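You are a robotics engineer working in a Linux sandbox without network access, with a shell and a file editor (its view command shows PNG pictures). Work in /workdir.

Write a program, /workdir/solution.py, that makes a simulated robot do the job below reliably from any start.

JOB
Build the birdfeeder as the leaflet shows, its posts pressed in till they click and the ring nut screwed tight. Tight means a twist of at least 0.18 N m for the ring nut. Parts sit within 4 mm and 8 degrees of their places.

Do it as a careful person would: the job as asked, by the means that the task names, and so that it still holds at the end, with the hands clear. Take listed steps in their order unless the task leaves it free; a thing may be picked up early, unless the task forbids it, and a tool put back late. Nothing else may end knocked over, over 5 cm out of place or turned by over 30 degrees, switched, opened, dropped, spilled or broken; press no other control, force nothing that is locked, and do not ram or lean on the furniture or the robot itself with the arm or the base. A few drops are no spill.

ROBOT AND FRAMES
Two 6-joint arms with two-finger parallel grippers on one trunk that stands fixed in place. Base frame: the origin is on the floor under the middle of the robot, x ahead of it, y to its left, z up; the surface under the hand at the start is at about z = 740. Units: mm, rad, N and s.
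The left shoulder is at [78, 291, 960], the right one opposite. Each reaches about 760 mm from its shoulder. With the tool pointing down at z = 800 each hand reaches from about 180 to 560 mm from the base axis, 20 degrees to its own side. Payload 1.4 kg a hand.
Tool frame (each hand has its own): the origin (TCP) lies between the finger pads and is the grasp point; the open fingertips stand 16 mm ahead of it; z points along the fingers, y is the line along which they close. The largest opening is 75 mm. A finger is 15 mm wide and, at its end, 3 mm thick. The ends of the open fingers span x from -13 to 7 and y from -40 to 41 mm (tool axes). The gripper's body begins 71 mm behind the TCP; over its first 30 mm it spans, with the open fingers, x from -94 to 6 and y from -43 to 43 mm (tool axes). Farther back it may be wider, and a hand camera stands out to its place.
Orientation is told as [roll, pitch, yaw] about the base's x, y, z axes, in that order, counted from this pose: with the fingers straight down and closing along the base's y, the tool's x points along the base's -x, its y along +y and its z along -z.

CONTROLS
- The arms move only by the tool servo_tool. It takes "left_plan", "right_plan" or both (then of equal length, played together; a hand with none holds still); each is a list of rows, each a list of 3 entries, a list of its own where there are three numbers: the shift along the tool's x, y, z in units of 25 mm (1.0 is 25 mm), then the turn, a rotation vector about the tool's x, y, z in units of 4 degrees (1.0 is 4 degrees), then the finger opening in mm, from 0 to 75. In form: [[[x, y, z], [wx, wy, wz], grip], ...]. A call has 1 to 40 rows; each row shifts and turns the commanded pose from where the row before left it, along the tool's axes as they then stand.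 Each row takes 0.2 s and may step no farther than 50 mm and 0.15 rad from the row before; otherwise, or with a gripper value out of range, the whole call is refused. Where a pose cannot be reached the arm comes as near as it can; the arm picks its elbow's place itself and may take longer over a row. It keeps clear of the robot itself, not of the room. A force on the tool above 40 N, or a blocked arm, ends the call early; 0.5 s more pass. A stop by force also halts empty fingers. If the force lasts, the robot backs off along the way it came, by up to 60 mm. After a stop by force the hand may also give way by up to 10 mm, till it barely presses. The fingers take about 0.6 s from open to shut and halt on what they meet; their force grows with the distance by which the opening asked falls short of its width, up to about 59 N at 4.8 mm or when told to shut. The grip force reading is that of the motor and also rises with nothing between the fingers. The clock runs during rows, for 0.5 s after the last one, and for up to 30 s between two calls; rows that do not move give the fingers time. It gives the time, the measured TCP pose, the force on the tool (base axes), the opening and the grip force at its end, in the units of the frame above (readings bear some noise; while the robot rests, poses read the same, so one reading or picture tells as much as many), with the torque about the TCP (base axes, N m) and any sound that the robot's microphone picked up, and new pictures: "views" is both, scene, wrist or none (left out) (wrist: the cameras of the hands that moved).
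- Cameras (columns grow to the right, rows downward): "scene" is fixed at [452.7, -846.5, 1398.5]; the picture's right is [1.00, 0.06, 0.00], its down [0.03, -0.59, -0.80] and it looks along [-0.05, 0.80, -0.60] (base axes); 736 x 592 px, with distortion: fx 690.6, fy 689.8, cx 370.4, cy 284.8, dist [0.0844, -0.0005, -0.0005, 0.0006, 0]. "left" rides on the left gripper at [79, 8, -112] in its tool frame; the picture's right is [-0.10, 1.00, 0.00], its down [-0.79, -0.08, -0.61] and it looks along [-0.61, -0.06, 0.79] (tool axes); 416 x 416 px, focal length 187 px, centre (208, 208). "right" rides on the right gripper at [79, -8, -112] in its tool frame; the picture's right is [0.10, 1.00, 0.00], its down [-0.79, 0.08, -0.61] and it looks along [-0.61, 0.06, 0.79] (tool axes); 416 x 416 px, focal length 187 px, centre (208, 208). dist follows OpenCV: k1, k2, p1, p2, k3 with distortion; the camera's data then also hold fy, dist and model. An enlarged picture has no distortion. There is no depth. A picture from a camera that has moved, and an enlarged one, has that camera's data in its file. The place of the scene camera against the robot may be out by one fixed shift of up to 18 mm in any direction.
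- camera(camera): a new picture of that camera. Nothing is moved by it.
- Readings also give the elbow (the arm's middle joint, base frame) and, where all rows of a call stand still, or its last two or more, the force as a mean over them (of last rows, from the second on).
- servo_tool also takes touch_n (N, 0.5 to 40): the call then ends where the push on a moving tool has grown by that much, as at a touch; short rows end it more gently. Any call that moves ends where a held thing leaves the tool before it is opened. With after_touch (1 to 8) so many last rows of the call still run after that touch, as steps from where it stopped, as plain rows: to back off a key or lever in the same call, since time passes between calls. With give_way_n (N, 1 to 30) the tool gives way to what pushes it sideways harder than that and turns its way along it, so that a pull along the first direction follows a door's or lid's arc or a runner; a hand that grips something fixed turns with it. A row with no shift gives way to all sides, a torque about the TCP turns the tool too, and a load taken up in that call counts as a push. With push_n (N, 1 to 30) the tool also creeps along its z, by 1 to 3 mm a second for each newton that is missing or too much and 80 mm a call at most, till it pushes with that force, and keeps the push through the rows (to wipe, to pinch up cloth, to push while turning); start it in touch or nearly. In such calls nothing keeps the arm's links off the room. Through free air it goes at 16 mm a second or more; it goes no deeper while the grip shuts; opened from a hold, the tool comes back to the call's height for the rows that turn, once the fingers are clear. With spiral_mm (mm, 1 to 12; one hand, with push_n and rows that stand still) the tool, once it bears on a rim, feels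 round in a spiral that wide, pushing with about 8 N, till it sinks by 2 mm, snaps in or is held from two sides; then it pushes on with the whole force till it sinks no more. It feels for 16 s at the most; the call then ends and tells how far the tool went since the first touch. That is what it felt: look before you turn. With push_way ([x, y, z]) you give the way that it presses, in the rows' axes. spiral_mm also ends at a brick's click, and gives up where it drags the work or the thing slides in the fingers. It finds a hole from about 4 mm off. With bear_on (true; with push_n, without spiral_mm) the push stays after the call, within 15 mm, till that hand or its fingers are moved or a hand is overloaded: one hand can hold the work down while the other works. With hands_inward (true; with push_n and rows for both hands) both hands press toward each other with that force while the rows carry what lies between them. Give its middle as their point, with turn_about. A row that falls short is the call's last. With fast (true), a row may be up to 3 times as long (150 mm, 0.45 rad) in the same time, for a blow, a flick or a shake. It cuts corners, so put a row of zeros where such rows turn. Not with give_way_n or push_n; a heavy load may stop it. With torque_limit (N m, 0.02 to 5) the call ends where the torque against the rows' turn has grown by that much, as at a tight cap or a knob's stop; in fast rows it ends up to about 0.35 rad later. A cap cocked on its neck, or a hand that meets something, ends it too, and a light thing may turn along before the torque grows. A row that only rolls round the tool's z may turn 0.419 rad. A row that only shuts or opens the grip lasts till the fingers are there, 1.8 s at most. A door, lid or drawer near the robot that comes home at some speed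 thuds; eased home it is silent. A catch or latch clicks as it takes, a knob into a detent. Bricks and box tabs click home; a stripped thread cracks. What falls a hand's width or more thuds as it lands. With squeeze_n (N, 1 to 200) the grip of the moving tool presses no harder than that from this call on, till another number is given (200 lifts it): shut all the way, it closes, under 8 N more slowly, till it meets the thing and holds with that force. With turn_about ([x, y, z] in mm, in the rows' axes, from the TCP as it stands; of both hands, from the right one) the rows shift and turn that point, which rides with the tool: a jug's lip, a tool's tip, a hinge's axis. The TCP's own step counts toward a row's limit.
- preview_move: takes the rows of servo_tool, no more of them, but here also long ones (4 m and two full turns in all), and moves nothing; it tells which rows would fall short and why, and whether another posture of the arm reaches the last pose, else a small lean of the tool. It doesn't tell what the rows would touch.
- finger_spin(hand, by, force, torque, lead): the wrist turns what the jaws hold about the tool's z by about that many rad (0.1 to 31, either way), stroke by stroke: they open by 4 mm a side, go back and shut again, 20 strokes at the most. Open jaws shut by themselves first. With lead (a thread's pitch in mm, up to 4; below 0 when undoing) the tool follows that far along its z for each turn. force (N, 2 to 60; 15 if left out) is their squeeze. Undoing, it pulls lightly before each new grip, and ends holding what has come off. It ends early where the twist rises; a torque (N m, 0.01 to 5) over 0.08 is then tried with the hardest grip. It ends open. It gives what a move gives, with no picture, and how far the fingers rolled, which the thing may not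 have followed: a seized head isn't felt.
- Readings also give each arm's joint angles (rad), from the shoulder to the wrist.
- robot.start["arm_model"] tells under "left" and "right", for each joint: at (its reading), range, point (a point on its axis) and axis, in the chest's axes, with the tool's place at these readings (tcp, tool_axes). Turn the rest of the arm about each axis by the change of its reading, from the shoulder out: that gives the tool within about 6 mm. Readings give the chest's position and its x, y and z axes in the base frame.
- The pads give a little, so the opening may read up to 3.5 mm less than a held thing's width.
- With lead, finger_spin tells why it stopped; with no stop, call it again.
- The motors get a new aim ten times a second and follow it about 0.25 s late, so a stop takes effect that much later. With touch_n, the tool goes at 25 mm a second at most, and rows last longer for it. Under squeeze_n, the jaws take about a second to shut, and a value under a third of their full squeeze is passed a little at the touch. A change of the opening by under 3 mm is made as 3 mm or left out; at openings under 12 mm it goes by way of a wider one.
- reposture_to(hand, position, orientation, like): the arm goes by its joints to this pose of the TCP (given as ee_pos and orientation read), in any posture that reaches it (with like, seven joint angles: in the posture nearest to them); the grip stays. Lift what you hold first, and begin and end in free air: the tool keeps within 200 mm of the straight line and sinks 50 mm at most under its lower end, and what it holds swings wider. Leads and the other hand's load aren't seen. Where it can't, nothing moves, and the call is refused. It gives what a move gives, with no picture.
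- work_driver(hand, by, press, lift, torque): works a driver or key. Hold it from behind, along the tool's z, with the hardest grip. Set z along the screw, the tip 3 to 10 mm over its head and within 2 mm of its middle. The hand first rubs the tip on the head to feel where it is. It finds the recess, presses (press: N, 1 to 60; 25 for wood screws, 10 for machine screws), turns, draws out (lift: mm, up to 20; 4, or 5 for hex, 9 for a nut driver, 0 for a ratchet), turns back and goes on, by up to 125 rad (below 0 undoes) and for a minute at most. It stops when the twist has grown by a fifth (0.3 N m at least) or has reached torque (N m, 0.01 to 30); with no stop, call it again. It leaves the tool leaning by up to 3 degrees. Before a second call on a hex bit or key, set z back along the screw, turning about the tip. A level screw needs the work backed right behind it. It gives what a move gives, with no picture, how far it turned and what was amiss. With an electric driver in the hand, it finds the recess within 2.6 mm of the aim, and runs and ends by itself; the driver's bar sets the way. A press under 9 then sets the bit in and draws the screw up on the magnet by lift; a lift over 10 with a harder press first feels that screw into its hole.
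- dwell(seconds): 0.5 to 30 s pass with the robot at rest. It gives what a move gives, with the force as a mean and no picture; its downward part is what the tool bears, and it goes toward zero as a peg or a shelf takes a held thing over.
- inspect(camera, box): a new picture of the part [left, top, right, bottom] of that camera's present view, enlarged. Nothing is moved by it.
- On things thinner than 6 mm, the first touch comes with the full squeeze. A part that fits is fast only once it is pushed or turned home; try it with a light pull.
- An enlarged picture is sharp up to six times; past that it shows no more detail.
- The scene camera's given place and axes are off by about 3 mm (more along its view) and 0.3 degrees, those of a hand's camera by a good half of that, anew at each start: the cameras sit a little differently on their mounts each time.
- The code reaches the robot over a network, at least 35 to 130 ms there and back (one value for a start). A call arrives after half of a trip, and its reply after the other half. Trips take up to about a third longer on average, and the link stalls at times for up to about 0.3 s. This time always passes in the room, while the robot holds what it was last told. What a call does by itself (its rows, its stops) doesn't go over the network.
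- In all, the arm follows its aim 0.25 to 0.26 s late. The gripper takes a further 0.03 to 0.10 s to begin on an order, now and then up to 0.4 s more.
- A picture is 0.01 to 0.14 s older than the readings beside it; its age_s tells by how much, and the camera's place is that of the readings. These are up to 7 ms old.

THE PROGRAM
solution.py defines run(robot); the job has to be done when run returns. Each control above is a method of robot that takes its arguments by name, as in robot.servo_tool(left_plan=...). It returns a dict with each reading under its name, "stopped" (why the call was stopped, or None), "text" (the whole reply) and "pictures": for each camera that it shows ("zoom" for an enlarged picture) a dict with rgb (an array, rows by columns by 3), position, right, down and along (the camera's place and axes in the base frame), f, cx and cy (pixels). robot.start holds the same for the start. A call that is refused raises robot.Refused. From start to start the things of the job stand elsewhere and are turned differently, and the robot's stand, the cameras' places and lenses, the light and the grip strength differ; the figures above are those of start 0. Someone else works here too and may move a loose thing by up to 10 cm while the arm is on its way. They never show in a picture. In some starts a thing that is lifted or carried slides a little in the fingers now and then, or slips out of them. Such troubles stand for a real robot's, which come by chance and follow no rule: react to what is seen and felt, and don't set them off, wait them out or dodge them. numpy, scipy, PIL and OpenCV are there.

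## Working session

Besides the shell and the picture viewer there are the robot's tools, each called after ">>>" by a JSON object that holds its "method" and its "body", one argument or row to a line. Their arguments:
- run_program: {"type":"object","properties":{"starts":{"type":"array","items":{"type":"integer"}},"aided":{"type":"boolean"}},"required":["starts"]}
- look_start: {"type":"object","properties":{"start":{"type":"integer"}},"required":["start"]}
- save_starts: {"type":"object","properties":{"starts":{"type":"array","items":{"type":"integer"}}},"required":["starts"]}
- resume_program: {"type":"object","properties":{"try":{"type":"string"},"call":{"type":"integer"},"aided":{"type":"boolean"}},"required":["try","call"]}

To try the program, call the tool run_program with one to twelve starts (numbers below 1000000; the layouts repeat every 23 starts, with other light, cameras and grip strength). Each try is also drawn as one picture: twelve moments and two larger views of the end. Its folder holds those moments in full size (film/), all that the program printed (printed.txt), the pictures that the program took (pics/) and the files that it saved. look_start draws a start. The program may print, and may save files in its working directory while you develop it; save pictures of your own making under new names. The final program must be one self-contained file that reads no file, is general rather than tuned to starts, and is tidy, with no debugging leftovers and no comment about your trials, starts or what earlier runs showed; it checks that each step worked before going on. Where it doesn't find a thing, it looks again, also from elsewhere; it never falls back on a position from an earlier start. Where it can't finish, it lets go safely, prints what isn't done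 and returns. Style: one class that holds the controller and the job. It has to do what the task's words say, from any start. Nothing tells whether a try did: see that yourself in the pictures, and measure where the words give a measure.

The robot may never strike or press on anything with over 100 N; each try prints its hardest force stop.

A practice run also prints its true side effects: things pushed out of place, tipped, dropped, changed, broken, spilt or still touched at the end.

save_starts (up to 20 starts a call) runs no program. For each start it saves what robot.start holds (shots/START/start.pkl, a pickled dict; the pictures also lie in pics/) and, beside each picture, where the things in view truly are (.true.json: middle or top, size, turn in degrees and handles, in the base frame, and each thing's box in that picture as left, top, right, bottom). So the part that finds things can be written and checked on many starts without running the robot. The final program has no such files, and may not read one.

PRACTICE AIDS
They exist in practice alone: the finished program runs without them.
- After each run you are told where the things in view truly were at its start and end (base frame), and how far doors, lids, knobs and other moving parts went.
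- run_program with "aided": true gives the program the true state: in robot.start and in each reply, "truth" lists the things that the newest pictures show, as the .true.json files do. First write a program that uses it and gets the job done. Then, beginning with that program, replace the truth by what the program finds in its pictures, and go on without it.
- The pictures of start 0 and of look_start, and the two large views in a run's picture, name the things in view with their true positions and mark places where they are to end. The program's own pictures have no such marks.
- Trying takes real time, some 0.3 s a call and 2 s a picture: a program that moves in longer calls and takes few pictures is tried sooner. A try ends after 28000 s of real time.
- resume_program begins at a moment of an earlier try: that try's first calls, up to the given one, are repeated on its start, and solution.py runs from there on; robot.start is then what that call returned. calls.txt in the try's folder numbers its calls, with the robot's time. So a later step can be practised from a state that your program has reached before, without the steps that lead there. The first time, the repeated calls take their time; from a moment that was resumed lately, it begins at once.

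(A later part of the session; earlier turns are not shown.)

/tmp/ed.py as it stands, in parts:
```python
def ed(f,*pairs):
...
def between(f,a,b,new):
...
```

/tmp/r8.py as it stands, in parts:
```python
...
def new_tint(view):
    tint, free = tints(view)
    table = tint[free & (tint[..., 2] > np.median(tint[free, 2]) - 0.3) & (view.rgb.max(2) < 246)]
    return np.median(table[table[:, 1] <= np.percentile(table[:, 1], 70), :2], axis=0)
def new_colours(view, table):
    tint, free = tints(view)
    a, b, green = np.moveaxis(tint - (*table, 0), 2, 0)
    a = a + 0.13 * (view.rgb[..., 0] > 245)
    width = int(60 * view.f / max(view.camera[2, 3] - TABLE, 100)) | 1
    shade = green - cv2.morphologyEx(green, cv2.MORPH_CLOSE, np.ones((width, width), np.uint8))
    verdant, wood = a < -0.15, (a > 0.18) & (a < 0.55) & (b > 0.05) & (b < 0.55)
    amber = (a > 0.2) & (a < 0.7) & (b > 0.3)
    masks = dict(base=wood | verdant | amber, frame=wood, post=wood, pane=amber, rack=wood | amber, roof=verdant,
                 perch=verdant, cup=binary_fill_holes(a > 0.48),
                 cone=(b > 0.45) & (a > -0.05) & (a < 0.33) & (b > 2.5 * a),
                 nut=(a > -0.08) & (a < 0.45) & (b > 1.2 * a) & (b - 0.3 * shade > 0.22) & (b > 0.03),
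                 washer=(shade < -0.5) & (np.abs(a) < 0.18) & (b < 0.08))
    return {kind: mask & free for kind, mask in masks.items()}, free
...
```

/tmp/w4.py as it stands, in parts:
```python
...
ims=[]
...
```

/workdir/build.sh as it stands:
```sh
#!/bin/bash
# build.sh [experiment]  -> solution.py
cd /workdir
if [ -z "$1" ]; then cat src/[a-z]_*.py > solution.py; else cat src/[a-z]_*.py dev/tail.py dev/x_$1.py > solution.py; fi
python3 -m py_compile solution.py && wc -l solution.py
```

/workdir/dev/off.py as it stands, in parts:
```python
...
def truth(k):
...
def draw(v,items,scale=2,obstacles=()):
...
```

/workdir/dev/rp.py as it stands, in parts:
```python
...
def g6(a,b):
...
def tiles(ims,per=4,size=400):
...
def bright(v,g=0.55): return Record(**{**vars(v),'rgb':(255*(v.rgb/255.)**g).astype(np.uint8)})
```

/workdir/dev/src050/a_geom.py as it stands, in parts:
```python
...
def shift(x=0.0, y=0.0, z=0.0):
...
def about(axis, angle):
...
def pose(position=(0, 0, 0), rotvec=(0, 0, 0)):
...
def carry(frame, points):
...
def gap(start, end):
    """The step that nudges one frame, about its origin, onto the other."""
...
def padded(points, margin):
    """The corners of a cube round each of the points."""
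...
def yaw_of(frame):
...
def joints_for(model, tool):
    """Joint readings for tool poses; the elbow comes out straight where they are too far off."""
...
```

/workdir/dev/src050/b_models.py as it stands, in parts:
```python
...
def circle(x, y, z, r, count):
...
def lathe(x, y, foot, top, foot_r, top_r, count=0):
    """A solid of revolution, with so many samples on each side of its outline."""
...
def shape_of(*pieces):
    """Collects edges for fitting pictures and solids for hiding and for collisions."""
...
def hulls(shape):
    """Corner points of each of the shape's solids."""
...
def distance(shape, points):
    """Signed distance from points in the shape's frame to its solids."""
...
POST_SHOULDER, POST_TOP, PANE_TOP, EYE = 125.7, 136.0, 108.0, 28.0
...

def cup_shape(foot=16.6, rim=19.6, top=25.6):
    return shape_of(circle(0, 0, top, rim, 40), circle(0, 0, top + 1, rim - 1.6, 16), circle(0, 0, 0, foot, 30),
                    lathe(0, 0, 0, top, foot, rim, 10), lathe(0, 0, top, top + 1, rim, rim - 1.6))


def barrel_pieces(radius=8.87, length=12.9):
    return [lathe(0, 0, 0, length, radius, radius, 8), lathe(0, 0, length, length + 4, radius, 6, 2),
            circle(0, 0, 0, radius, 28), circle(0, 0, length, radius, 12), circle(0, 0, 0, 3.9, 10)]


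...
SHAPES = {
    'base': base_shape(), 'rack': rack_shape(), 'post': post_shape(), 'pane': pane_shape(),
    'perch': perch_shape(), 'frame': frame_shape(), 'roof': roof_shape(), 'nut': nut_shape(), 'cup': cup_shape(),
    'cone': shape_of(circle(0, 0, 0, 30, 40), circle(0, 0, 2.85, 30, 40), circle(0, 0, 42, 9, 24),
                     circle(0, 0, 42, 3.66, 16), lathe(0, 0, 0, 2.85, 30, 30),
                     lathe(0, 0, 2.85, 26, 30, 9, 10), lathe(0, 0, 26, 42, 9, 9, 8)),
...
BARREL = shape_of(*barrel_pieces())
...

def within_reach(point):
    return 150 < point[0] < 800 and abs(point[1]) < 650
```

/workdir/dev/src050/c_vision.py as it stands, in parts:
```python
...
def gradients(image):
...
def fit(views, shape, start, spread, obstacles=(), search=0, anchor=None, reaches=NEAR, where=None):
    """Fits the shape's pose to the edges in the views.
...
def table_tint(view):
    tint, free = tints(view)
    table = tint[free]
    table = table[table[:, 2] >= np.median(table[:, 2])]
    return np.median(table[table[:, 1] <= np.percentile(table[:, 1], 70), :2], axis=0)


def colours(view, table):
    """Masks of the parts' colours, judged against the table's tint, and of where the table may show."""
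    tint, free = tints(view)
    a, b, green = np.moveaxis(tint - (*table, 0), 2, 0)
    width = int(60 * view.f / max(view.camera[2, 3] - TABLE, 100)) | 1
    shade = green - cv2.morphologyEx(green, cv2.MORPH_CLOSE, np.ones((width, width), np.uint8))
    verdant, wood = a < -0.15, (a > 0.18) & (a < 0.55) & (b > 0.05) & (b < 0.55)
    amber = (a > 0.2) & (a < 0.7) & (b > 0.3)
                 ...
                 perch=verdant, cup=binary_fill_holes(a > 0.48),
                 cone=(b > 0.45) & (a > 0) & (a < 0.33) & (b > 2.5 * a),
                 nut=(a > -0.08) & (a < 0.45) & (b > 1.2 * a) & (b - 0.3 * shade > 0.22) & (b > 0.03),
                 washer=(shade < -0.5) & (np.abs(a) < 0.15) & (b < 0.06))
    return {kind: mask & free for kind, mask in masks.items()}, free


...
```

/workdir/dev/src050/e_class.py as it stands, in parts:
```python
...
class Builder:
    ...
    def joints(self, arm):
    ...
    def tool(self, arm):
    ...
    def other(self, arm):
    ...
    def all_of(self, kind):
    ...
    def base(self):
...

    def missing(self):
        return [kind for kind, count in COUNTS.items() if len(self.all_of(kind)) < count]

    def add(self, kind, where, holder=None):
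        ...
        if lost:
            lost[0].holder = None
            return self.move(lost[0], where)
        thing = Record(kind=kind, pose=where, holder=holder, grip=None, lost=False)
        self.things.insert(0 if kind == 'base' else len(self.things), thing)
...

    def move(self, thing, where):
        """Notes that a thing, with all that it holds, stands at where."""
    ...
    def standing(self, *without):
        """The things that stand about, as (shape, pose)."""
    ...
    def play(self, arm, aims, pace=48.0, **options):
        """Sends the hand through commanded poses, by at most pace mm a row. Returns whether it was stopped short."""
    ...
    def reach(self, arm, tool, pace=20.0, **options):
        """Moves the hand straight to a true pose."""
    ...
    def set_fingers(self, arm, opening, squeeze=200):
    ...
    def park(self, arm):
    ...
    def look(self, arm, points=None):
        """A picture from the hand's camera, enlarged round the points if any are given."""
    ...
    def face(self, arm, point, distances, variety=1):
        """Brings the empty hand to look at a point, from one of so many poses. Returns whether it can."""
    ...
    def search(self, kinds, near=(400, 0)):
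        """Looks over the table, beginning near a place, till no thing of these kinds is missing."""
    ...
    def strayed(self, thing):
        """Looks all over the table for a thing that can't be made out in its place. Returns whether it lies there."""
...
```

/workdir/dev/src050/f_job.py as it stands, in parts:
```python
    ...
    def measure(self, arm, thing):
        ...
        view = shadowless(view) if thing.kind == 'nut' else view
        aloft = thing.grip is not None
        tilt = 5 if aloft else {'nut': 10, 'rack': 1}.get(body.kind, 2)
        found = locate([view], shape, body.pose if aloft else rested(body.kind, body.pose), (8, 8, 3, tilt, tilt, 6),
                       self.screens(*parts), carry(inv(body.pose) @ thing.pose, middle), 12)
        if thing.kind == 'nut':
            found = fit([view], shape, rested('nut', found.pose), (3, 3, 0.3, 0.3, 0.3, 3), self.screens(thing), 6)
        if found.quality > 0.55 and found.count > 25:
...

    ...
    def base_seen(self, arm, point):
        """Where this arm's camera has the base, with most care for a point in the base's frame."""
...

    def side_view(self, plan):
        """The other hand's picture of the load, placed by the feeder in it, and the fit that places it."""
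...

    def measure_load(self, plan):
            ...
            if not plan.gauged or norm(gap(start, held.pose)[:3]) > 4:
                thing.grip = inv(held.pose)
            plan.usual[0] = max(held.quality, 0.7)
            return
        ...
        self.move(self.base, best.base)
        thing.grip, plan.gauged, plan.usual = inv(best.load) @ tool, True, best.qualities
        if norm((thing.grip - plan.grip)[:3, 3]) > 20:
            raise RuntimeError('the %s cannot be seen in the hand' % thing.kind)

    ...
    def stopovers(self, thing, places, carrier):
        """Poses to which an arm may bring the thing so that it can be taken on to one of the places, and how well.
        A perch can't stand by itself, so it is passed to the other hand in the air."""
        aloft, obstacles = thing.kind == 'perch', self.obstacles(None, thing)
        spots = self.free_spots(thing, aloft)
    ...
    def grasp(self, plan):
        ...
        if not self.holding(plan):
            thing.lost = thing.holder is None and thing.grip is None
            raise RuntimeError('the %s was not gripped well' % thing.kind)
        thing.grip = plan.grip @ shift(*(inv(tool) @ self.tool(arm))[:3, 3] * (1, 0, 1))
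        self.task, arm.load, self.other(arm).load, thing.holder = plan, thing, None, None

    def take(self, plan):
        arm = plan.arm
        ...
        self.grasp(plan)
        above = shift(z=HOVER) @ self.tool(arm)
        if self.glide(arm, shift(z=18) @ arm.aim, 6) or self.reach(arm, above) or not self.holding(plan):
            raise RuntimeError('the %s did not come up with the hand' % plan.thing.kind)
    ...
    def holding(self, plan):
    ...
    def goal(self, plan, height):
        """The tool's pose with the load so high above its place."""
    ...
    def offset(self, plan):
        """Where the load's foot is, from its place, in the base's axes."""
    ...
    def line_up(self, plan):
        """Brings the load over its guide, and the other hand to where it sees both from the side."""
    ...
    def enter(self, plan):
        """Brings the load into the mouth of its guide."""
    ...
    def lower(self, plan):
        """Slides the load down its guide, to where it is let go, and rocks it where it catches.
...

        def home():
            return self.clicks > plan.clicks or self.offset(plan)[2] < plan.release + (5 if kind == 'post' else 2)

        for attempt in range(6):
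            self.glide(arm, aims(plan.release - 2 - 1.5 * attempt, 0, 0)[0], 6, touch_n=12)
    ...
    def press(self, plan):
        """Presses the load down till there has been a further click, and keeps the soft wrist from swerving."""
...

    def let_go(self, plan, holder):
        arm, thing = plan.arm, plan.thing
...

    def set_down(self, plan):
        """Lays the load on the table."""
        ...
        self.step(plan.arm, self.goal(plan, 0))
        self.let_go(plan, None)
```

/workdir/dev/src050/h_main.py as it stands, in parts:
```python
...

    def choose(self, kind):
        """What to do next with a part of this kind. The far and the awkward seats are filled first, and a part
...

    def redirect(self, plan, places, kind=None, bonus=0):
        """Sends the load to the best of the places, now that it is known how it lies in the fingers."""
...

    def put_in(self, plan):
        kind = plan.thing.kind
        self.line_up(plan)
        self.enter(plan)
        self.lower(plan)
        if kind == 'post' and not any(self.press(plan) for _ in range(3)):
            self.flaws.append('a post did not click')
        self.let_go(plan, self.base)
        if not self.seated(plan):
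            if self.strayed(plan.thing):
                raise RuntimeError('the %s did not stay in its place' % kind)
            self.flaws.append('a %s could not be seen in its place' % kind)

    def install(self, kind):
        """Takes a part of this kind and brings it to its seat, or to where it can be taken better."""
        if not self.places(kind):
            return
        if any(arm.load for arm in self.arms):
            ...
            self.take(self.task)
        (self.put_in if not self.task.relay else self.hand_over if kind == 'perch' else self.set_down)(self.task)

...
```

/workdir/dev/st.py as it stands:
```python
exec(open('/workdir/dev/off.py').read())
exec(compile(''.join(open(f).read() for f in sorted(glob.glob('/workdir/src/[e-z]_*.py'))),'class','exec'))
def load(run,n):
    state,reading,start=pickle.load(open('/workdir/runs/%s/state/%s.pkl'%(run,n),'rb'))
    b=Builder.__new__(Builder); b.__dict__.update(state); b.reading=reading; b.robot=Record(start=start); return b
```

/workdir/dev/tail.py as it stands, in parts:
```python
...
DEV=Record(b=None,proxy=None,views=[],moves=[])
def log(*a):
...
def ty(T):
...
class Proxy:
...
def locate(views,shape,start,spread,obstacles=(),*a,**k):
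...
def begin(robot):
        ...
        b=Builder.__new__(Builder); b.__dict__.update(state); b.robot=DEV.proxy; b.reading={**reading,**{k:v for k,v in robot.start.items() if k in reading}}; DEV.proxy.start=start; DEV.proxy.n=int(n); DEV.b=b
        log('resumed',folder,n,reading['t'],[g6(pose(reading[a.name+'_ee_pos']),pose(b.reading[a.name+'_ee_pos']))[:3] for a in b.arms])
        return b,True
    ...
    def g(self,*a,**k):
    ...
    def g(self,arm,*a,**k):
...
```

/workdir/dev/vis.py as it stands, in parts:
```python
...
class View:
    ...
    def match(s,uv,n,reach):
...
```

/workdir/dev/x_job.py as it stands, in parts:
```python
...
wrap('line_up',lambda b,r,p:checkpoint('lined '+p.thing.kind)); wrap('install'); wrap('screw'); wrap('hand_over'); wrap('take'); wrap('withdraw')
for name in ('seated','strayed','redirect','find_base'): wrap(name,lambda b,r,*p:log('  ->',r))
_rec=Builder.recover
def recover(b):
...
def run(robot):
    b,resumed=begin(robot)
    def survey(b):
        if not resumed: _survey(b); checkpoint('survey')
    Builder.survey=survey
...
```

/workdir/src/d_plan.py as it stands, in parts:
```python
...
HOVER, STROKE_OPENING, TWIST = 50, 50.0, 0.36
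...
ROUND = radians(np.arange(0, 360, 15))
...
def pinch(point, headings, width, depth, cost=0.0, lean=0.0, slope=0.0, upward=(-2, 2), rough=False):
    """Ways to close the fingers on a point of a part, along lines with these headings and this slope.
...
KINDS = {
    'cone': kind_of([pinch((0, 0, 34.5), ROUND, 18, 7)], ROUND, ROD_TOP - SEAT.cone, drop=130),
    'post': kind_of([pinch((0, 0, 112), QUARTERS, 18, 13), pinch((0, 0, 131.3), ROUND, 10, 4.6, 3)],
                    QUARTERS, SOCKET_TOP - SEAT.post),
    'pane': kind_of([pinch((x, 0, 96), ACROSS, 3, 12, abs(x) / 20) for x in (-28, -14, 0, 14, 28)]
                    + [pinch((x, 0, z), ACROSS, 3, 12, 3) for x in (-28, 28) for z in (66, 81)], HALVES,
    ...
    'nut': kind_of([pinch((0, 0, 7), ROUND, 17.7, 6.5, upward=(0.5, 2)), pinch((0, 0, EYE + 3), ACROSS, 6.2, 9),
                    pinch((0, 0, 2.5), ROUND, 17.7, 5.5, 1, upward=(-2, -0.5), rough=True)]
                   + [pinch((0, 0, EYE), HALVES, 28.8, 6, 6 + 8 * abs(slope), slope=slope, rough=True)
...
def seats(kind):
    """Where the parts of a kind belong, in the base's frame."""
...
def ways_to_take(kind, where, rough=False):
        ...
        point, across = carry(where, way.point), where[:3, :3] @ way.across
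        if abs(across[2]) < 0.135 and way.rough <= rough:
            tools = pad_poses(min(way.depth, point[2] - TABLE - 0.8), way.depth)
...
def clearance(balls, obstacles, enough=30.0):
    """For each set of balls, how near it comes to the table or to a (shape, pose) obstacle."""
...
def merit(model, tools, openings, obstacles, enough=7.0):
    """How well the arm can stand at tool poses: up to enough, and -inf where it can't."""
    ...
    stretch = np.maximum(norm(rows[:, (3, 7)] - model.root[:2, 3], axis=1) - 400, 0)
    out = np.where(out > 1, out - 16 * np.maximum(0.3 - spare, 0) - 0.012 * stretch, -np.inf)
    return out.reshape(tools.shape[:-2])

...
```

```bash
cd /workdir && cat > /tmp/e1.py <<'EOF'
exec(open('/workdir/dev/ed.py').read())
ed('c_vision.py',
"""    table = tint[free]
    table = table[table[:, 2] >= np.median(table[:, 2])]
""","""    table = tint[free & (tint[..., 2] > np.median(tint[free, 2]) - 0.3) & (view.rgb.max(2) < 246)]
""",
"""    a, b, green = np.moveaxis(tint - (*table, 0), 2, 0)
""","""    a, b, green = np.moveaxis(tint - (*table, 0), 2, 0)
    a = a + 0.13 * (view.rgb[..., 0] > 245)
""",
"(b > 0.45) & (a > 0) &","(b > 0.45) & (a > -0.05) &",
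"(np.abs(a) < 0.15) & (b < 0.06))","(np.abs(a) < 0.18) & (b < 0.08))")
between('b_models.py','def cup_shape','def barrel_pieces','''def cup_shape(foot=16.9, heel=1.2, rim=20, top=25.95, ridge=18.5, crest=27.05):
    return shape_of(circle(0, 0, top, rim, 40), circle(0, 0, crest, ridge, 16), circle(0, 0, heel, foot, 30),
                    lathe(0, 0, heel, top, foot, rim, 10), lathe(0, 0, top, crest, rim, ridge),
                    lathe(0, 0, 0, heel, foot - 1.5, foot))


''')
EOF
python3 /tmp/e1.py; grep -n "rgb.max\|246" /tmp/r8.py | cut -c1-250; cat > /tmp/t1.py <<'EOF'
exec(open('/workdir/dev/rp.py').read())
import re
# worst-case: how many table pixels survive
for run in ('050_start31','050_start23'):
    fs=sorted(glob.glob('/workdir/runs/%s/pics/*.png'%run))
    m=[]
    for f in fs:
        if 'zoom' in f or 'scene' in f: continue
        im=cv2.imread(f); m.append((im.max(2)<246).mean())
    print(run,len(m),np.round(np.sort(m)[:5],2))
EOF
python3 /tmp/t1.py
```

```text
6:    table = tint[free & (tint[..., 2] > np.median(tint[free, 2]) - 0.3) & (view.rgb.max(2) < 246)]
050_start31 348 [0.46 0.5  0.51 0.52 0.52]
050_start23 44 [0.89 0.9  0.91 0.94 0.94]
```

```bash
cd /workdir && grep -c "NO EYE" runs/050_start*/log.txt | tr '\n' ' '; echo; python3 - <<'EOF'
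import re,glob,collections
# per kind: how often the eye is dropped (measure_load with one picture), seated attempts
one=collections.Counter(); tot=collections.Counter(); att=collections.defaultdict(list)
for f in sorted(glob.glob('/workdir/runs/050_start*/log.txt')):
    kind=None; L=open(f).read().split('\n'); ms=None; s0=None
    for l in L:
        m=re.match(r'\[(\d+) \S+ \S+\] +(.*)',l)
        if not m: continue
        n,t=int(m[1]),m[2]
        if t.startswith('install ') and 'RAISED' not in t: kind=t.split()[1]
        if t.startswith('measure_load') and 'RAISED' not in t: ms=n
        if t.startswith('seen '): last=n-ms
        if t.strip()=='lower': tot[kind]+=1; one[kind]+=last==1
        if t.strip()=='seated': s0=[]
        if s0 is not None and t.startswith('fit seated'): s0.append(t.split()[3][1:]+'/'+t.split()[4])
        if s0 is not None and t.startswith('->'): att[kind].append(','.join(s0)); s0=None
print({k:(one[k],tot[k]) for k in tot})
for k in att: print(k,' '.join(att[k][:48]))
EOF
```

```text
runs/050_start23/log.txt:0 runs/050_start24/log.txt:0 runs/050_start25/log.txt:3 runs/050_start26/log.txt:0 runs/050_start27/log.txt:0 runs/050_start28/log.txt:0 runs/050_start29/log.txt:0 runs/050_start30/log.txt:0 runs/050_start31/log.txt:0 runs/050_start32/log.txt:0 runs/050_start33/log.txt:0 runs/050_start34/log.txt:0 
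{'cone': (0, 12), 'post': (0, 48), 'pane': (0, 48), 'cup': (2, 23), 'perch': (2, 43), 'frame': (0, 10), 'roof': (0, 10), 'washer': (0, 10), 'nut': (0, 9)}
cone 1.00/55 1.00/56 0.93/55 0.00/0,0.93/62 0.00/0,0.00/0,1.00/92 0.00/0,1.00/64 0.00/0,0.00/0,0.98/89 0.98/52 0.98/54 0.00/0,1.00/58 0.95/57 0.00/0,0.98/61
post 0.84/97 0.82/102 0.82/102 0.81/101 0.70/61 0.86/107 0.83/91 0.81/101 0.85/93 0.84/104 0.91/103 0.79/98 0.67/69 0.73/91 0.85/106 0.84/104 0.90/94 0.73/66 0.72/66 0.81/81 0.89/78 0.76/70 0.81/101 0.81/87 0.62/64 0.71/88 0.79/85 0.86/107 0.73/68 0.79/80 0.80/74 0.79/80 0.82/46 0.79/85 0.77/77 0.81/101 0.85/84 0.81/101 0.79/79 0.82/102 0.93/65 0.81/100 0.63/78 0.77/95 0.80/81 0.80/74 0.77/77 0.79/98
pane 0.96/24 0.85/23 0.81/26 0.88/28 0.88/21 1.00/32 0.00/0,0.97/32 1.00/26 0.00/0,0.94/30 0.94/32 0.00/0,1.00/22 0.86/19 0.96/23 1.00/32 0.97/33 0.77/20 0.96/25 0.89/17 0.90/36 0.71/17 0.71/17 0.88/23 0.94/33 1.00/34 1.00/7,1.00/30 0.91/29 1.00/35 0.75/24 0.91/32 0.88/28 0.94/33 0.69/22 0.97/29 0.91/20 0.97/34 0.95/38 0.97/37 0.89/32 0.98/40 0.98/40 1.00/35 1.00/36 0.92/24 1.00/40 0.97/34 0.94/30 0.85/29 0.62/15
cup 0.83/59 0.92/48 0.88/46 0.93/55 0.99/73 0.88/49 0.92/55 0.90/52 0.93/52 0.98/55 0.91/51 0.48/27,0.44/32,0.49/35 0.96/54 0.94/61 0.93/66 0.93/54 0.84/49 0.98/42 0.90/46 0.86/61 0.88/63 0.71/41 0.79/45
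perch 0.83/63 0.93/71 0.88/73 0.98/79 0.86/49 0.75/57 0.89/68 0.90/73 0.93/65 0.95/74 0.89/63 0.91/69 0.96/73 0.93/71 0.83/69 0.80/66 0.96/73 0.95/74 0.95/72 0.93/68 0.92/70 0.99/75 0.96/73 0.91/69 0.82/66 0.99/70 0.86/65 0.89/68 0.97/74 1.00/76 0.96/73 0.92/70 1.00/82 0.96/73 0.92/65 0.86/68 0.97/74 0.97/74 0.83/63 0.96/73 0.91/64
frame 0.96/203 0.93/211 0.95/207 0.96/189 0.99/198 0.94/222 0.98/208 0.94/208 0.97/221 0.95/227
roof 0.84/112 0.80/103 0.87/117 0.29/43,0.32/72,0.70/135 0.86/122 0.87/117 0.89/118 0.94/118 0.81/106 0.85/138
washer 0.85/39 0.79/38 0.85/39 0.87/45 0.87/40 0.83/45 0.89/47 0.74/37 0.98/49 0.95/58
nut 0.88/37 0.79/33 0.81/35 0.62/26 0.86/36 0.84/36 1.00/44 0.91/39 0.88/38
```

```bash
cd /workdir && awk '/install roof/{p=1} /install washer/{p=0} p' runs/050_start28/log.txt | grep -v "fit \|CHECK" | sed -n '/\] lower/,$p' | cut -c1-190 | head -30; awk '/install roof/{p=1} /install washer/{p=0} p' runs/050_start28/log.txt | sed -n '/\] seated/,$p' | cut -c1-150| head; echo; awk '/install roof/{p=1} /install washer/{p=0} p' runs/050_start27/log.txt | grep -v "fit \|CHECK" | sed -n '/\] lower/,$p' | cut -c1-190 | head -12
```

```text
[766 1076s 1800w] lower 
[767 1076s 1811w]    reply {'stopped': "stopped in row 8 (left hand): the force on the tool changed by as much as was asked; the commanded pose now lies on the row's line, as far along as th
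[767 1078s 1811w]     glide<lower [ 2.64 -1.99 38.37] rot [-0.15 -0.8   0.09] F [-4.2, 2.3, -3.2] lag [ 4.51 -3.16  0.08] w 28.2
[769 1081s 1828w]    reply {'stopped': "stopped in row 4 (left hand): the force on the tool changed by as much as was asked; the commanded pose now lies on the row's line, as far along as th
[769 1083s 1828w]     glide<lower [ 3.24 -0.77 31.22] rot [-0.01 -0.47 -0.38] F [-4.2, 2.1, -2.8] lag [ 5.43 -3.5   0.09] w 28.2
[771 1086s 1843w]    reply {'stopped': "stopped in row 3 (left hand): the force on the tool changed by as much as was asked; the commanded pose now lies on the row's line, as far along as th
[771 1087s 1843w]     glide<lower [ 3.37 -0.47 30.1 ] rot [ 0.06 -0.83 -0.05] F [-5.4, 2.2, 0.0] lag [ 6.14 -3.52  0.09] w 28.2
[773 1090s 1864w]    reply {'stopped': "stopped in row 6 (left hand): the force on the tool changed by as much as was asked; the commanded pose now lies on the row's line, as far along as th
[773 1092s 1864w]     glide<lower [4.29 0.66 2.72] rot [ 0.   -0.48 -0.09] F [-4.1, 1.9, 0.0] lag [ 7.03 -4.45  0.11] w 28.2
[774 1096s 1879w]   -> None
[774 1096s 1879w] let_go  base
[777 1101s 1887w]   -> None
[777 1101s 1887w] seated 
[783 1107s 1896w]   -> True
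[777 1101s 1887w] seated 
[778 1101s 1888w]   fit seated roof q0.29 43 [-1.1   1.53 -2.94  1.74 -1.61 -3.37]
[779 1101s 1889w]   fit seated roof q0.32 72 [ 1.37  1.24  3.79  0.67  1.3  -0.22]
[782 1107s 1894w]   fit fit_feeder crown q0.63 149 [-0.77  8.37  0.36  1.58  1.3  -6.41]
[783 1107s 1896w]   fit seated roof q0.70 135 [-0.36  0.21  0.37  0.29  0.69 -0.56]
[783 1107s 1896w]   -> True
[783 1107s 1896w] CHECKPOINT placed roof

[769 1103s 1850w] lower 
[770 1103s 1860w]    reply {'stopped': "stopped in row 11 (left hand): the force on the tool changed by as much as was asked; the commanded pose now lies on the row's line, as far along as t
[770 1106s 1860w]     glide<lower [ 0.18 -0.16 15.78] rot [0.09 0.16 0.06] F [-2.1, 2.4, -1.8] lag [ 5.08 -1.09 -0.  ] w 29.2
[772 1111s 1877w]     glide<lower [ 0.45 -0.1   1.6 ] rot [0.11 0.68 0.02] F [0.9, 0.0, 0.2] lag [ 4.54 -0.87 -0.66] w 29.2
[774 1115s 1893w]     glide<lower [0.   0.14 0.83] rot [ 0.35  0.25 -0.06] F [2.0, -1.5, -0.2] lag [ 4.83 -1.09 -1.36] w 29.2
[775 1118s 1905w]   -> None
[775 1118s 1905w] let_go  base
[778 1122s 1912w]   -> None
[778 1122s 1912w] seated 
[779 1122s 1913w]   -> True
```

```bash
cd /workdir && grep -l "did not click" runs/0[3-5]*/log.txt | head; for r in runs/04[5-9]_start* runs/050_start*; do echo -n "$(grep -c "'heard': 'snap" $r/log.txt)/$(grep -c 'CHECKPOINT placed post' $r/log.txt) "; done; echo; grep -h "'heard'" runs/050*/log.txt | sed "s/.*'heard': '\([^']*\)'.*/\1/" | sort | uniq -c; grep -n "install cup\|seated\|-> False\|RAISED\|left the tool" runs/050_start26/log.txt | awk '/install cup/{p=1} p' | head -14 | cut -c1-170;  grep -n "install cup\|seated\|-> False\|RAISED\|left the tool" runs/050_start29/log.txt | awk '/install cup/{p=1} p' | head -14 | cut -c1-170
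```

```text
0/0 0/0 4/4 4/4 2/1 4/4 4/4 0/0 4/4 4/4 0/1 4/4 4/4 4/4 4/4 0/0 4/4 4/4 4/4 0/0 4/4 4/4 4/4 4/4 4/4 4/4 4/4 4/4 4/4 4/4 4/4 4/4 4/4 4/4 4/4 4/4 4/4 4/4 4/4 4/4 4/4 4/4 4/4 4/4 
     48 snap
      1 thud
664:[519 756s 1202w] install cup
679:[529 771s 1225w] grasp RAISED the cup was not where it had been
680:[529 771s 1225w] take RAISED the cup was not where it had been
681:[529 771s 1225w] install RAISED the cup was not where it had been
684:[531 771s 1227w] install cup
745:[570 818s 1309w] seated 
746:[571 818s 1310w]   fit seated cup q0.92 55 [ 0.29 -0.66  4.2   0.3  -0.23 -0.  ]
749:[571 818s 1310w] install cup
787:[601 873s 1430w]    reply {'stopped': 'stopped in row 4 (right hand): the held thing left the tool; the commanded pose is now the measured one'} []
788:[601 880s 1430w] enter RAISED the right hand met something
789:[601 880s 1430w] install RAISED the right hand met something
792:[605 882s 1433w] install cup
847:[745 1157s 1681w] install RAISED a cup cannot be found
850:[747 1157s 1682w] install cup
626:[488 692s 1088w] install cup
671:[519 738s 1162w] seated 
672:[520 738s 1163w]   fit seated cup q0.48 27 [-1.32 -0.92  2.55 -0.5   0.24  0.  ]
674:[524 746s 1170w]   fit seated cup q0.44 32 [ 1.39 -0.49  1.53 -0.04  0.38 -0.  ]
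676:[528 755s 1179w]   fit seated cup q0.49 35 [ 1.19 -0.15  1.14 -0.28 -0.26 -0.  ]
677:[528 755s 1179w]   -> False
736:[680 1070s 1452w]   -> False
738:[680 1070s 1452w] install cup
761:[699 1104s 1497w] install cup
804:[728 1148s 1563w] seated 
805:[729 1148s 1565w]   fit seated cup q0.96 54 [-0.94  2.91  3.63 -0.43 -0.1  -0.  ]
865:[765 1196s 1640w] seated 
866:[766 1196s 1641w]   fit seated perch q0.95 74 [-0.25  0.19  0.19 -0.25  0.08  0.41]
917:[798 1240s 1716w] seated 
```

```bash
cd /workdir && cat > /tmp/e2.py <<'EOF'
exec(open('/workdir/dev/ed.py').read())
ed('d_plan.py',
"""    out = np.where(out > 1, out - 16 * np.maximum(0.3 - spare, 0) - 0.012 * stretch, -np.inf)
    return out.reshape(tools.shape[:-2])""",
"""    strain = 16 * np.maximum(0.3 - spare, 0) + 15 * np.maximum(0.8 - joints[:, 2], 0) + 0.012 * stretch
    return np.where(out > 1, out - strain, -np.inf).reshape(tools.shape[:-2])""",
"if abs(across[2]) < 0.135 and way.rough <= rough:","if abs(across[2]) < (0.2 if way.rough else 0.135) and way.rough <= rough:",
"""upward=(-2, -0.5), rough=True)]""","""upward=(-2, -0.5), rough=True),
                    pinch((0, 0, 21.5), [0], 43, 6, 6, slope=1e3, rough=True),
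                    pinch((0, 0, 21.5), [0], 43, 6, 6, slope=-1e3, rough=True)]""")
ed('e_class.py',"holder=holder, grip=None, lost=False)","holder=holder, grip=None, lost=False, takes=0)",
"""    def missing(self):""","""    def on_feeder(self, thing):
        return np.abs(carry(inv(self.base.pose) @ thing.pose, SHAPES[thing.kind].middle)[:2]).max() < 115

    def missing(self):""")
ed('b_models.py',"def within_reach(point):","""def fallen(thing):
    return thing.kind == 'perch' and thing.pose[2, 2] < 0.7


def within_reach(point):""")
ed('f_job.py',
"        aloft = thing.grip is not None\n","        aloft = thing.grip is not None or self.on_feeder(thing)\n",
"        if thing.kind == 'nut':\n            found = fit([view], shape, rested","        if thing.kind == 'nut' and not aloft:\n            found = fit([view], shape, rested",
"                thing.grip = inv(held.pose)\n","                self.note_grip(plan, inv(held.pose))\n",
"        thing.grip, plan.gauged, plan.usual = inv(best.load) @ tool, True, best.qualities\n",
"        self.note_grip(plan, inv(best.load) @ tool)\n        plan.gauged, plan.usual = True, best.qualities\n",
"    def side_view(self, plan):",'''    def note_grip(self, plan, grip):
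        """Notes how the load is held. A round part needn't be turned back for having rolled."""
        if len(KINDS[plan.thing.kind].turns) == len(ROUND):
            plan.place = plan.place @ about(2, yaw_of(plan.thing.grip @ inv(grip)))
        plan.thing.grip = grip

    def side_view(self, plan):''',
'''        A perch can't stand by itself, so it is passed to the other hand in the air."""
        aloft, obstacles = thing.kind == 'perch', self.obstacles(None, thing)''',
'''        A perch that has fallen over is passed to the other hand in the air."""
        aloft, obstacles = fallen(thing), self.obstacles(None, thing)''',
"            thing.lost = thing.holder is None and thing.grip is None\n","            thing.lost = thing.holder is None and thing.grip is None and not self.on_feeder(thing)\n",
"        self.task, arm.load, self.other(arm).load, thing.holder = plan, thing, None, None\n",
"        self.task, arm.load, self.other(arm).load, thing.holder = plan, thing, None, None\n        thing.takes += 1\n",
"        above = shift(z=HOVER) @ self.tool(arm)\n","        above = shift(z=HOVER + KINDS[plan.thing.kind].clear * self.on_feeder(plan.thing)) @ self.tool(arm)\n",
"""        def home():
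            return self.clicks > plan.clicks or self.offset(plan)[2] < plan.release + (5 if kind == 'post' else 2)
""","""        def home():
            slack = 5 if kind == 'post' or attempt > 3 else 2
            return self.clicks > plan.clicks or self.offset(plan)[2] < plan.release + slack
""",
"        self.let_go(plan, None)","        self.let_go(plan)")
between('f_job.py',"    def let_go(self, plan, holder):","    def set_down(self, plan):",'''    def let_go(self, plan):
        arm, thing, kind = plan.arm, plan.thing, KINDS[plan.thing.kind]
        away = self.goal(plan, HOVER if plan.relay else kind.clear + 20)
        self.set_fingers(arm, max(plan.width + 7, 40 if plan.relay else kind.berth))
        self.play(arm, [arm.aim] * 2)
        arm.load, thing.grip, thing.pose = None, None, self.base.pose @ plan.place
        thing.holder = None if plan.relay else self.base
        self.reach(arm, away, 12)

    def glances(self, plan, shape):
        """Pictures of a part in its seat: from where the hands are, then from elsewhere."""
        thing, corners = plan.thing, np.vstack(hulls(shape))
        yield self.look(plan.arm, padded(carry(thing.pose, corners), 14))
        if plan.eye is not None:
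            view = self.look(self.other(plan.arm), padded(carry(thing.pose, corners), 14))
            yield Record(**{**vars(view), 'camera': self.base.pose @ plan.eye})
        for arm in plan.arm, self.other(plan.arm):
            self.park(self.other(arm))
            if self.face(arm, carry(thing.pose, (0, 0, shape.high[2] + 8)), (240, 290, 340), 10):
                if thing.kind != 'roof':
                    self.move(self.base, self.base_seen(arm, plan.place[:3, 3]))
                yield self.look(arm, padded(carry(thing.pose, corners), 14))

    def confirm(self, plan):
        """Makes sure that a part that was let go sits in its place. If it sits askew, or is a post
        that hasn't clicked, it is noted as loose, to be taken again."""
        thing, sights = plan.thing, []
        shape = BARREL if thing.kind == 'nut' else SHAPES[thing.kind]
        for view in self.glances(plan, shape):
            for spread, slide in ((2, 2, 2, 1, 1, 1), 3), ((8, 8, 8, 8, 8, 8), 15):
                found = locate([view], shape, thing.pose, spread, self.standing(thing), shape.middle, slide)
                if found.quality > 0.6 and found.count >= 15:
                    near = norm(found.pivot - carry(thing.pose, shape.middle)) < 6
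                    if near and norm(gap(thing.pose, found.pose)[3:]) < radians(4) and thing.kind != 'post':
                        return
                    sights.append(found)
        if not sights and self.strayed(thing):
            raise RuntimeError('the %s did not stay in its place' % thing.kind)
        if sights and thing.takes < 5:
            thing.pose, thing.holder = max(sights, key=worth).pose, None
            if self.plan([thing], plan.place @ KINDS[thing.kind].turns, thing.kind).thing:
                raise RuntimeError('the %s does not sit well' % thing.kind)
            thing.pose, thing.holder = self.base.pose @ plan.place, self.base
        self.flaws.append('a %s may not sit well in its place' % thing.kind)

''')
between('h_main.py',"    def choose(self, kind):","    def redirect(self",'''    def detour(self, thing, places, least=-np.inf):
        """The best way to bring a thing to where it can be taken on to the places with more than the least merit."""
        relays = []
        for arm in self.arms:
            spots, onward = self.stopovers(thing, places, arm)
            relays.append(self.plan([thing], spots[onward > least], bonus=onward[onward > least], arms=[arm]))
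        return max(relays, key=lambda plan: plan.value)

    def eased(self, plan):
        """The plan or, if it would stretch the arm out, a detour after which the part can be gripped better."""
        thing, elbow = plan.thing, joints_for(plan.arm.model, self.base.pose @ plan.place @ plan.grip)[2]
        if elbow < 0.68 and thing.holder is None and thing.takes < 2:
            detour = self.detour(thing, plan.place @ KINDS[thing.kind].turns, plan.value + 4)
            return detour if detour.thing else plan
        return plan

    def choose(self, kind):
        """What to do next with a part of this kind. The far and the awkward seats are filled first, and a part
        is kept back for a seat that it can only be taken to once the other parts are out of the way.
        A part that has fallen over goes first, while there is a choice of seats."""
        loose, places = [thing for thing in self.all_of(kind) if thing.holder is not self.base], self.places(kind)
        urgent = [thing for thing in loose if fallen(thing)]
        askew = [thing for thing in loose if self.on_feeder(thing)]
        plans = [self.plan(askew or ([] if urgent else loose), turns, kind) for turns in places]
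        kept = [self.plan(loose, turns, kind, without=loose).thing
                for turns, plan in zip(places, plans) if not plan.thing and not urgent + askew]
        free = [thing for thing in loose if not any(thing is other for other in kept)]
        for options in [self.plan(free, turns, kind) for turns in places if len(free) < len(loose)], plans:
            if any(plan.thing for plan in options):
                return self.eased(min((plan for plan in options if plan.thing),
                                      key=lambda plan: plan.value - 0.05 * (self.base.pose @ plan.place)[0, 3]))
        for thing in askew or urgent or [thing for thing in loose if thing.holder is None]:
            detour = self.detour(thing, np.vstack(places))
            if detour.thing:
                return detour
        raise RuntimeError('the %s cannot be brought to its place' % kind)

''')
between('h_main.py',"    def put_in(self, plan):","    def install(self",'''    def put_in(self, plan):
        """Brings the load into its seat; a cup needs no pushing. What slips out over its seat may fall into it."""
        kind = plan.thing.kind
        try:
            self.line_up(plan)
            self.enter(plan)
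            if kind != 'cup':
                self.lower(plan)
        except RuntimeError:
            if self.holding(plan) or norm(self.offset(plan)[:2]) > 40:
                raise
        clicked = kind == 'post' and self.holding(plan) and any(self.press(plan) for _ in range(3))
        self.let_go(plan)
        if not clicked:
            self.confirm(plan)

''')
ed('h_main.py',"self.hand_over if kind == 'perch' else self.set_down","self.hand_over if fallen(self.task.thing) else self.set_down")
EOF
python3 /tmp/e2.py && sed -i "s/('seated','strayed'/('confirm','strayed'/" dev/x_job.py && grep -n "def rested" -A8 src/b_models.py | head -3; sed -i "s/b.reading=reading; b.robot=Record(start=start); return b/b.reading=reading; b.robot=Record(start=start); [t.__dict__.setdefault('takes',0) for t in b.things]; return b/" dev/st.py && sed -i "s/^        log('resumed'/        [t.__dict__.setdefault('takes',0) for t in b.things]\n        log('resumed'/" dev/tail.py && ./build.sh job; cat dev/off.py | head -20 | cut -c1-200; cat feas.sh
```

```text
249:def rested(kind, where):
250-    """The pose raised or lowered till the thing rests on the table; the nut also tips till it lies lowest."""
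251-    axis, pivot = unit(np.cross(where[:3, 2], (0, 0, 1))), carry(where, (0, 0, 16))
2268 solution.py
import sys,json,glob,time,pickle
for f in sorted(glob.glob('/workdir/src/[a-d]_*.py')): exec(compile(open(f).read(),f,'exec'))
SIDE={'left':1,'right':-1}
np.set_printoptions(precision=2,suppress=True,linewidth=170)
def truth(k):
    T={}
    for f in sorted(glob.glob(f'/workdir/shots/{k}/pics/*.true.json')):
        for t in json.load(open(f))['things']: T[(t['name'],tuple(t['centre']))]=t
    return from_truth(T.values())
def from_truth(L):
    W=[]
    for t in L:
        kind=t['name'].split()[-1]; x,y,_=t['centre']; a=radians(t['yaw'])
        if kind=='post':
            rack=shift(x,y,TABLE)@about(2,a+pi/2)@shift(0,-105); W.append(('rack',rack))
            for kk in RACK_PLACES: W+=[(kk,rack@p) for p in RACK_PLACES[kk]]
        elif kind!='pane' and kind in SHAPES: W.append((kind,shift(x,y,TABLE)@about(2,a)))
    return W
def ty(T):
    z=T[:3,2]; y=T[:3,1]; yaw=np.arctan2(-y[0],y[1]); return '%d/%d'%(np.degrees(yaw),np.degrees(np.arctan2(z[0]*cos(yaw)+z[1]*sin(yaw),-z[2])))
export OMP_NUM_THREADS=1; (python3 dev/feas.py 0 1 2 3 4 5 > /tmp/f1.txt &  python3 dev/feas.py 6 7 8 9 10 11 > /tmp/f2.txt; wait); cat /tmp/f1.txt /tmp/f2.txt | cut -d'|' -f$1 | cut -c1-330
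```

```bash
cd /workdir && sed -n '20,60p' dev/off.py | cut -c1-220; cat > /tmp/t2.py <<'EOF'
exec(open('/workdir/dev/rp.py').read())
import collections
res=collections.defaultdict(list); ims=[]
for f in sorted(glob.glob('/workdir/runs/050_start*/v/*_seated_*.pkl')):
    d=pickle.load(open(f,'rb')); kind=d['kind']; kind='nut' if kind=='barrel' else kind
    if kind=='post': continue
    rgb=cv2.imdecode(d['png'],1); v=Record(rgb=rgb,f=d['f'],centre=d['centre'],camera=d['camera'],balls=d['balls'],**gradients(rgb))
    th=d['things']; c=[i for i,(k,T) in enumerate(th) if k==kind]
    if not c: print('?',f,kind); continue
    i=min(c,key=lambda i:norm(th[i][1][:3,3]-d['pose'][:3,3])); T=th[i][1]; obs=[(SHAPES[k],P) for j,(k,P) in enumerate(th) if j!=i]
    shape=BARREL if kind=='nut' else SHAPES[kind]; out=''
    for spread,slide in ((2,2,2,1,1,1),3),((8,)*6,15):
        r=locate([v],shape,T,spread,obs,shape.middle,slide)
        off=norm(r.pivot-carry(T,shape.middle)); rot=np.degrees(norm(gap(T,r.pose)[3:]))
        ok=r.quality>0.6 and r.count>=15 and off<6 and rot<4
        out+=' q%.2f/%d d%.1f r%.1f'%(r.quality,r.count,off,rot)
        if slide==3: res[kind].append((r.quality,off,rot,ok))
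        if ok: break
    if (not ok or slide>3) and r.seen:
        print(f.split('/')[3][-7:],f.split('/')[-1][:4],kind,out,'OK' if ok else 'no',g6(T,r.pose).round(1)); ims.append(draw(bright(v,.7),[(shape,r.pose)],2,obs))
for k,a in res.items():
    a=np.array(a,float); g=a[a[:,3]>0]; print(k,len(a),len(g),'q min %.2f med %.2f'%(g[:,0].min(),np.median(g[:,0])),'off max %.1f rot max %.1f'%(g[:,1].max(),g[:,2].max()))
tiles(ims[:12])
EOF
time python3 /tmp/t2.py
```

```text
    z=T[:3,2]; y=T[:3,1]; yaw=np.arctan2(-y[0],y[1]); return '%d/%d'%(np.degrees(yaw),np.degrees(np.arctan2(z[0]*cos(yaw)+z[1]*sin(yaw),-z[2])))
def draw(v,items,scale=2,obstacles=()):
    im=cv2.resize(v.rgb[...,::-1],None,fx=scale,fy=scale,interpolation=cv2.INTER_CUBIC)
    for sh,T in items:
        P,uv,n=samples(v,sh,T,obstacles)
        if not len(P): continue
        d,w=nearest_edges(v,uv,n,2)
        for p,dd,ww in zip((uv+0.5)*scale-0.5,d,w):
            cv2.circle(im,tuple(np.round(p*16).astype(int).tolist()),18,(255,255,0) if abs(dd)<1.2 and ww>0.2 else (255,0,255),-1,cv2.LINE_AA,4)
    return im
def campose(p):
    T=np.eye(4); T[:3,:3]=Rotation.from_matrix(np.array([p['right'],p['down'],p['along']],float).T).as_matrix(); T[:3,3]=p['position']; return T
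def toolpose(r,h):
    T=np.eye(4); T[:3,:3]=Rotation.from_euler('xyz',r[h+'_orientation']).as_matrix(); T[:3,3]=r[h+'_ee_pos']; return T@about(1,pi)
sys.path.insert(0,'/workdir'); from mont import mont
NOB=np.zeros((0,4))
def start_views(k):
    s=pickle.load(open(f'/workdir/shots/{k}/start.pkl','rb')); out=[]
    for h in SIDE:
        p=s['pictures'][h]; v=view_of(p,campose(p),placed_balls(toolpose(s,h),hand_balls(SIDE[h],75))); v.hand=h; v.mount=inv(toolpose(s,h))@v.camera; v.k=k
        v.truth=json.load(open(f'/workdir/shots/{k}/pics/000_{h}.true.json'))['things']; out.append(v)
    return out
SHOTS=sorted(int(f.split('/')[-1]) for f in glob.glob('/workdir/shots/*'))
def bundle(fn,par,obs,free=None,iters=3,reach=2.5,spread=(50,50,50,30,30,30),sd=5):
    """obs: list of [views,T]; refines dims and poses"""
    par=dict(par); keys=free or list(par); p0=np.array([par[k] for k in keys],float); T0=[o[1] for o in obs]; Wp=1/np.r_[spread[:3],radians(spread[3:])]
    for it in range(iters):
        sh=fn(**par); data=[]
        for k,(vs,T) in enumerate(obs):
            for v in vs:
                P,uv,n=samples(v,sh,T)
                if len(P)<3: continue
                allp=outline(sh,carry(inv(T),v.camera[:3,3]))[0]; idx=norm(P[:,None]-allp,axis=2).argmin(1)
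                d,w=nearest_edges(v,uv,n,reach); data.append((k,v,idx,uv+d[:,None]*n,n,w))
        def res(p,xs):
            s=fn(**{**par,**dict(zip(keys,p))}); out=[]
            for k,v,idx,tg,n,w in data:
                T=nudged(obs[k][1],xs[k],obs[k][1][:3,3]); P=outline(s,carry(inv(T),v.camera[:3,3]))[0][idx]
                out.append(((tg-pixels(v,carry(T,P)))*n).sum(1))
            return np.concatenate(out)
        p=np.array([par[k] for k in keys],float); xs=np.zeros((len(obs),6)); W=np.concatenate([d[5] for d in data]); own=np.concatenate([[d[0]]*len(d[2]) for d in data])
start28 0778 roof  q0.29/43 d3.7 r4.1 q0.85/126 d4.1 r8.2 no [ 1.6  3.9  0.1  1.9  2.5 -7.6]
start28 0779 roof  q0.32/72 d4.4 r1.5 q0.91/210 d5.0 r8.0 no [ 0.4  1.   4.8  1.3  1.8 -7.7]
start29 0387 pane  q1.00/7 d0.3 r0.1 q0.88/7 d1.3 r1.5 no [-0.1 -0.5  1.  -0.6  0.2 -1.4]
start29 0520 cup  q0.35/19 d1.7 r0.4 q0.88/50 d4.1 r7.0 no [-1.4 -4.8  2.5 -6.8  1.5 -0. ]
start29 0524 cup  q0.35/25 d1.3 r0.1 q0.89/65 d2.0 r6.8 no [-0.8 -1.7  2.1 -6.5  2.  -0. ]
start29 0528 cup  q0.55/39 d1.0 r0.7 q0.95/69 d2.1 r7.1 no [-1.  -1.9  2.1 -6.7  2.1 -0. ]
cone 20 12 q min 0.93 med 0.98 off max 4.6 rot max 0.2
pane 52 48 q min 0.62 med 0.94 off max 2.1 rot max 0.7
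cup 25 22 q min 0.79 med 0.90 off max 2.8 rot max 0.5
perch 41 41 q min 0.75 med 0.93 off max 3.1 rot max 1.0
frame 10 10 q min 0.93 med 0.96 off max 2.9 rot max 0.4
roof 12 10 q min 0.70 med 0.86 off max 3.3 rot max 1.1
washer 10 10 q min 0.74 med 0.86 off max 1.9 rot max 0.4
nut 9 9 q min 0.62 med 0.86 off max 3.4 rot max 0.5
real	0m15.582s
user	0m13.685s
sys	0m0.501s
```

```bash
cd /workdir && cat > /tmp/t3.py <<'EOF'
exec(open('/workdir/dev/feas.py').read().split("if __name__")[0])
for k in range(12):
    W=dict(truth(k)); 
    if 'nut' in W and 'base' in W: print(k,'base',W['base'][:2,3].round(),int(np.degrees(yaw_of(W['base']))),'nut',W['nut'][:2,3].round(),'washer',W['washer'][:2,3].round() if 'washer' in W else None)
b=load('050_start32',773); t=time.time()
p=b.choose('nut'); print(p.relay,p.arm.name,p.value,ty(p.thing.pose@p.pick),p.width,'->',(b.base.pose@p.place)[:3,3],time.time()-t)
EOF
python3 /tmp/t3.py 2>&1 | tail -15; grep -n "CHECKPOINT" runs/050_start25/log.txt | sed -n '20,40p' | cut -c1-80 | tr '\n' ' '
```

```text
True left 14.339739791276303 -64/24 28.8 -> [380.33 127.62 751.16] 0.4560370445251465
605:[459 664s 1090w] CHECKPOINT lined cup 628:[471 673s 1105w] CHECKPOINT placed cup 654:[491 710s 1157w] CHECKPOINT lined cup 681:[506 721s 1178w] CHECKPOINT placed cup 713:[527 755s 1229w] CHECKPOINT lined perch 838:[600 806s 1376w] CHECKPOINT trouble 863:[615 833s 1422w] CHECKPOINT lined perch 890:[630 845s 1447w] CHECKPOINT placed perch 911:[646 871s 1482w] CHECKPOINT trouble 932:[656 889s 1514w] CHECKPOINT lined perch 967:[680 924s 1590w] CHECKPOINT trouble 989:[691 936s 1613w] CHECKPOINT lined perch 1113:[763 999s 1757w] CHECKPOINT trouble 1135:[774 1011s 1779w] CHECKPOINT lined perch 1246:[843 1087s 1955w] CHECKPOINT trouble 1260:[850 1104s 1985w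] CHECKPOINT trouble 1273:[857 1124s 2017w] CHECKPOINT trouble 1287:[866 1145s 2049w] CHECKPOINT trouble 
```

```bash
cd /workdir && cat > /tmp/t4.py <<'EOF'
exec(open('/workdir/dev/feas.py').read().split("if __name__")[0])
import re
rng=np.random.default_rng(int(sys.argv[1])); out=[]
for s in range(23,35):
    run='050_start%d'%s; n=re.search(r'\[(\d+) .*CHECKPOINT survey',open('/workdir/runs/%s/log.txt'%run).read())[1]
    b=load(run,n); b.failures=0
    if not b.all_of('nut') or not b.all_of('washer'): continue
    nut=b.all_of('nut')[0]; wa=b.all_of('washer')[0]
    if sys.argv[1]=='0': print(s,'base',b.base.pose[:2,3].round(),'nut',nut.pose[:2,3].round(),'washer',wa.pose[:2,3].round())
    for kind in KINDS:
        if kind in('nut','washer'): continue
        for t,seat in zip(b.all_of(kind),seats(kind)): t.pose,t.holder=b.base.pose@seat,b.base
    N0,W0=nut.pose,wa.pose; line=''
    for trial in range(6):
        while True:
            p=N0[:3,3]+np.r_[rng.normal(size=2)*45,0]; m=carry(N0,(0,0,21))
            nut.pose=shift(*(p-N0[:3,3]))@shift(*m)@about(2,rng.uniform(0,7))@shift(*-m)@N0
            c=carry(nut.pose,(0,0,21))
            if np.abs(carry(inv(b.base.pose),c)[:2]).max()>150 and c[0]>215 and clearance(np.r_[c,0][None,None],b.standing(nut),60)[0]>10-1e-9 and min(distance(sh,carry(inv(w),[c]))[0] for sh,w in b.standing(nut,wa))>35: break
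        wa.pose,wa.holder=b.base.pose@seats('washer')[0],b.base
        try: p=b.choose('nut'); line+=' %s%d'%('R' if p.relay else '',p.value)
        except RuntimeError: line+=' FAIL%s'%c[:2].round()
    print(s,line,flush=True)
EOF
export OMP_NUM_THREADS=1; (python3 /tmp/t4.py 0 > /tmp/o0.txt 2>&1 & python3 /tmp/t4.py 1 > /tmp/o1.txt 2>&1; wait); cat /tmp/o0.txt /tmp/o1.txt
```

```text
23 base [432. 102.] nut [424. 368.] washer [250.  97.]
23  R25 R25 11 R25 R25 12
24 base [512.  72.] nut [434. 363.] washer [331. 295.]
24  12 11 12 12 12 12
25 base [464. 139.] nut [284.  96.] washer [263. 173.]
25  12 R20 11 R25 12 R20
26 base [438.   5.] nut [253.  -9.] washer [374. 216.]
26  R20 R19 R17 12 R19 R22
27 base [452. 144.] nut [210. 359.] washer [359. 328.]
27  R24 R24 R25 12 R25 R26
28 base [429.  66.] nut [270. 265.] washer [269. 102.]
28  R20 R26 12 R26 R25 12
29 base [479.  -5.] nut [ 236. -160.] washer [333. 144.]
29  7 R14 R14 10 8 10
30 base [349.  26.] nut [259. 191.] washer [497. 221.]
30  R20 R24 13 R26 R23 R25
32 base [422. -64.] nut [269. -75.] washer [231.  73.]
32  R18 12 R17 7 9 R17
33 base [357.  51.] nut [304. 340.] washer [516. 161.]
33  R25 13 13 R25 R24 R25
34 base [410.  17.] nut [222.  67.] washer [214. 166.]
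34  FAIL[222.  25.] R17 R19 R16 R18 R14
23  R24 12 12 12 12 11
24  12 12 12 12 12 12
25  R26 R26 R20 R20 R26 R20
26  9 R19 10 R19 R19 11
27  R25 R25 9 R26 R25 R25
28  R26 10 10 R26 12 R25
29  R14 R20 R21 R24 R10 R24
30  R25 R24 R24 R26 R26 R25
32  R14 8 R13 R17 R18 R18
33  R26 10 10 R26 R25 R25
34  R13 R19 R15 R18 12 R19
```

```bash
cd /workdir && python3 - <<'EOF'
s=open('dev/x_job.py').read()
s=s.replace("    def survey(b):\n","""    if resumed and DEV.proxy.n in(783,680):
        if DEV.proxy.n==783:
            old=pickle.load(open('/workdir/runs/050_start28/state/%s.pkl'%LINED,'rb'))[0]; b.move(b.base,old['things'][0].pose)
        b.task.eye=None; b.flaws=[]
        try: b.confirm(b.task)
        except RuntimeError as e: log('HACK',e); b.recover()
    def survey(b):
""")
import re
n=re.search(r'\[(\d+) .*CHECKPOINT lined roof',open('runs/050_start28/log.txt').read())[1]
open('dev/x_hack.py','w').write('LINED=%s\n'%n+s)
print(n)
EOF
./build.sh hack; grep -n "CHECKPOINT placed washer" runs/050_start32/log.txt; ls runs | tail -3
```

```text
753
2275 solution.py
1043:[771 1107s 1806w] CHECKPOINT placed washer
050_start32
050_start33
050_start34
```

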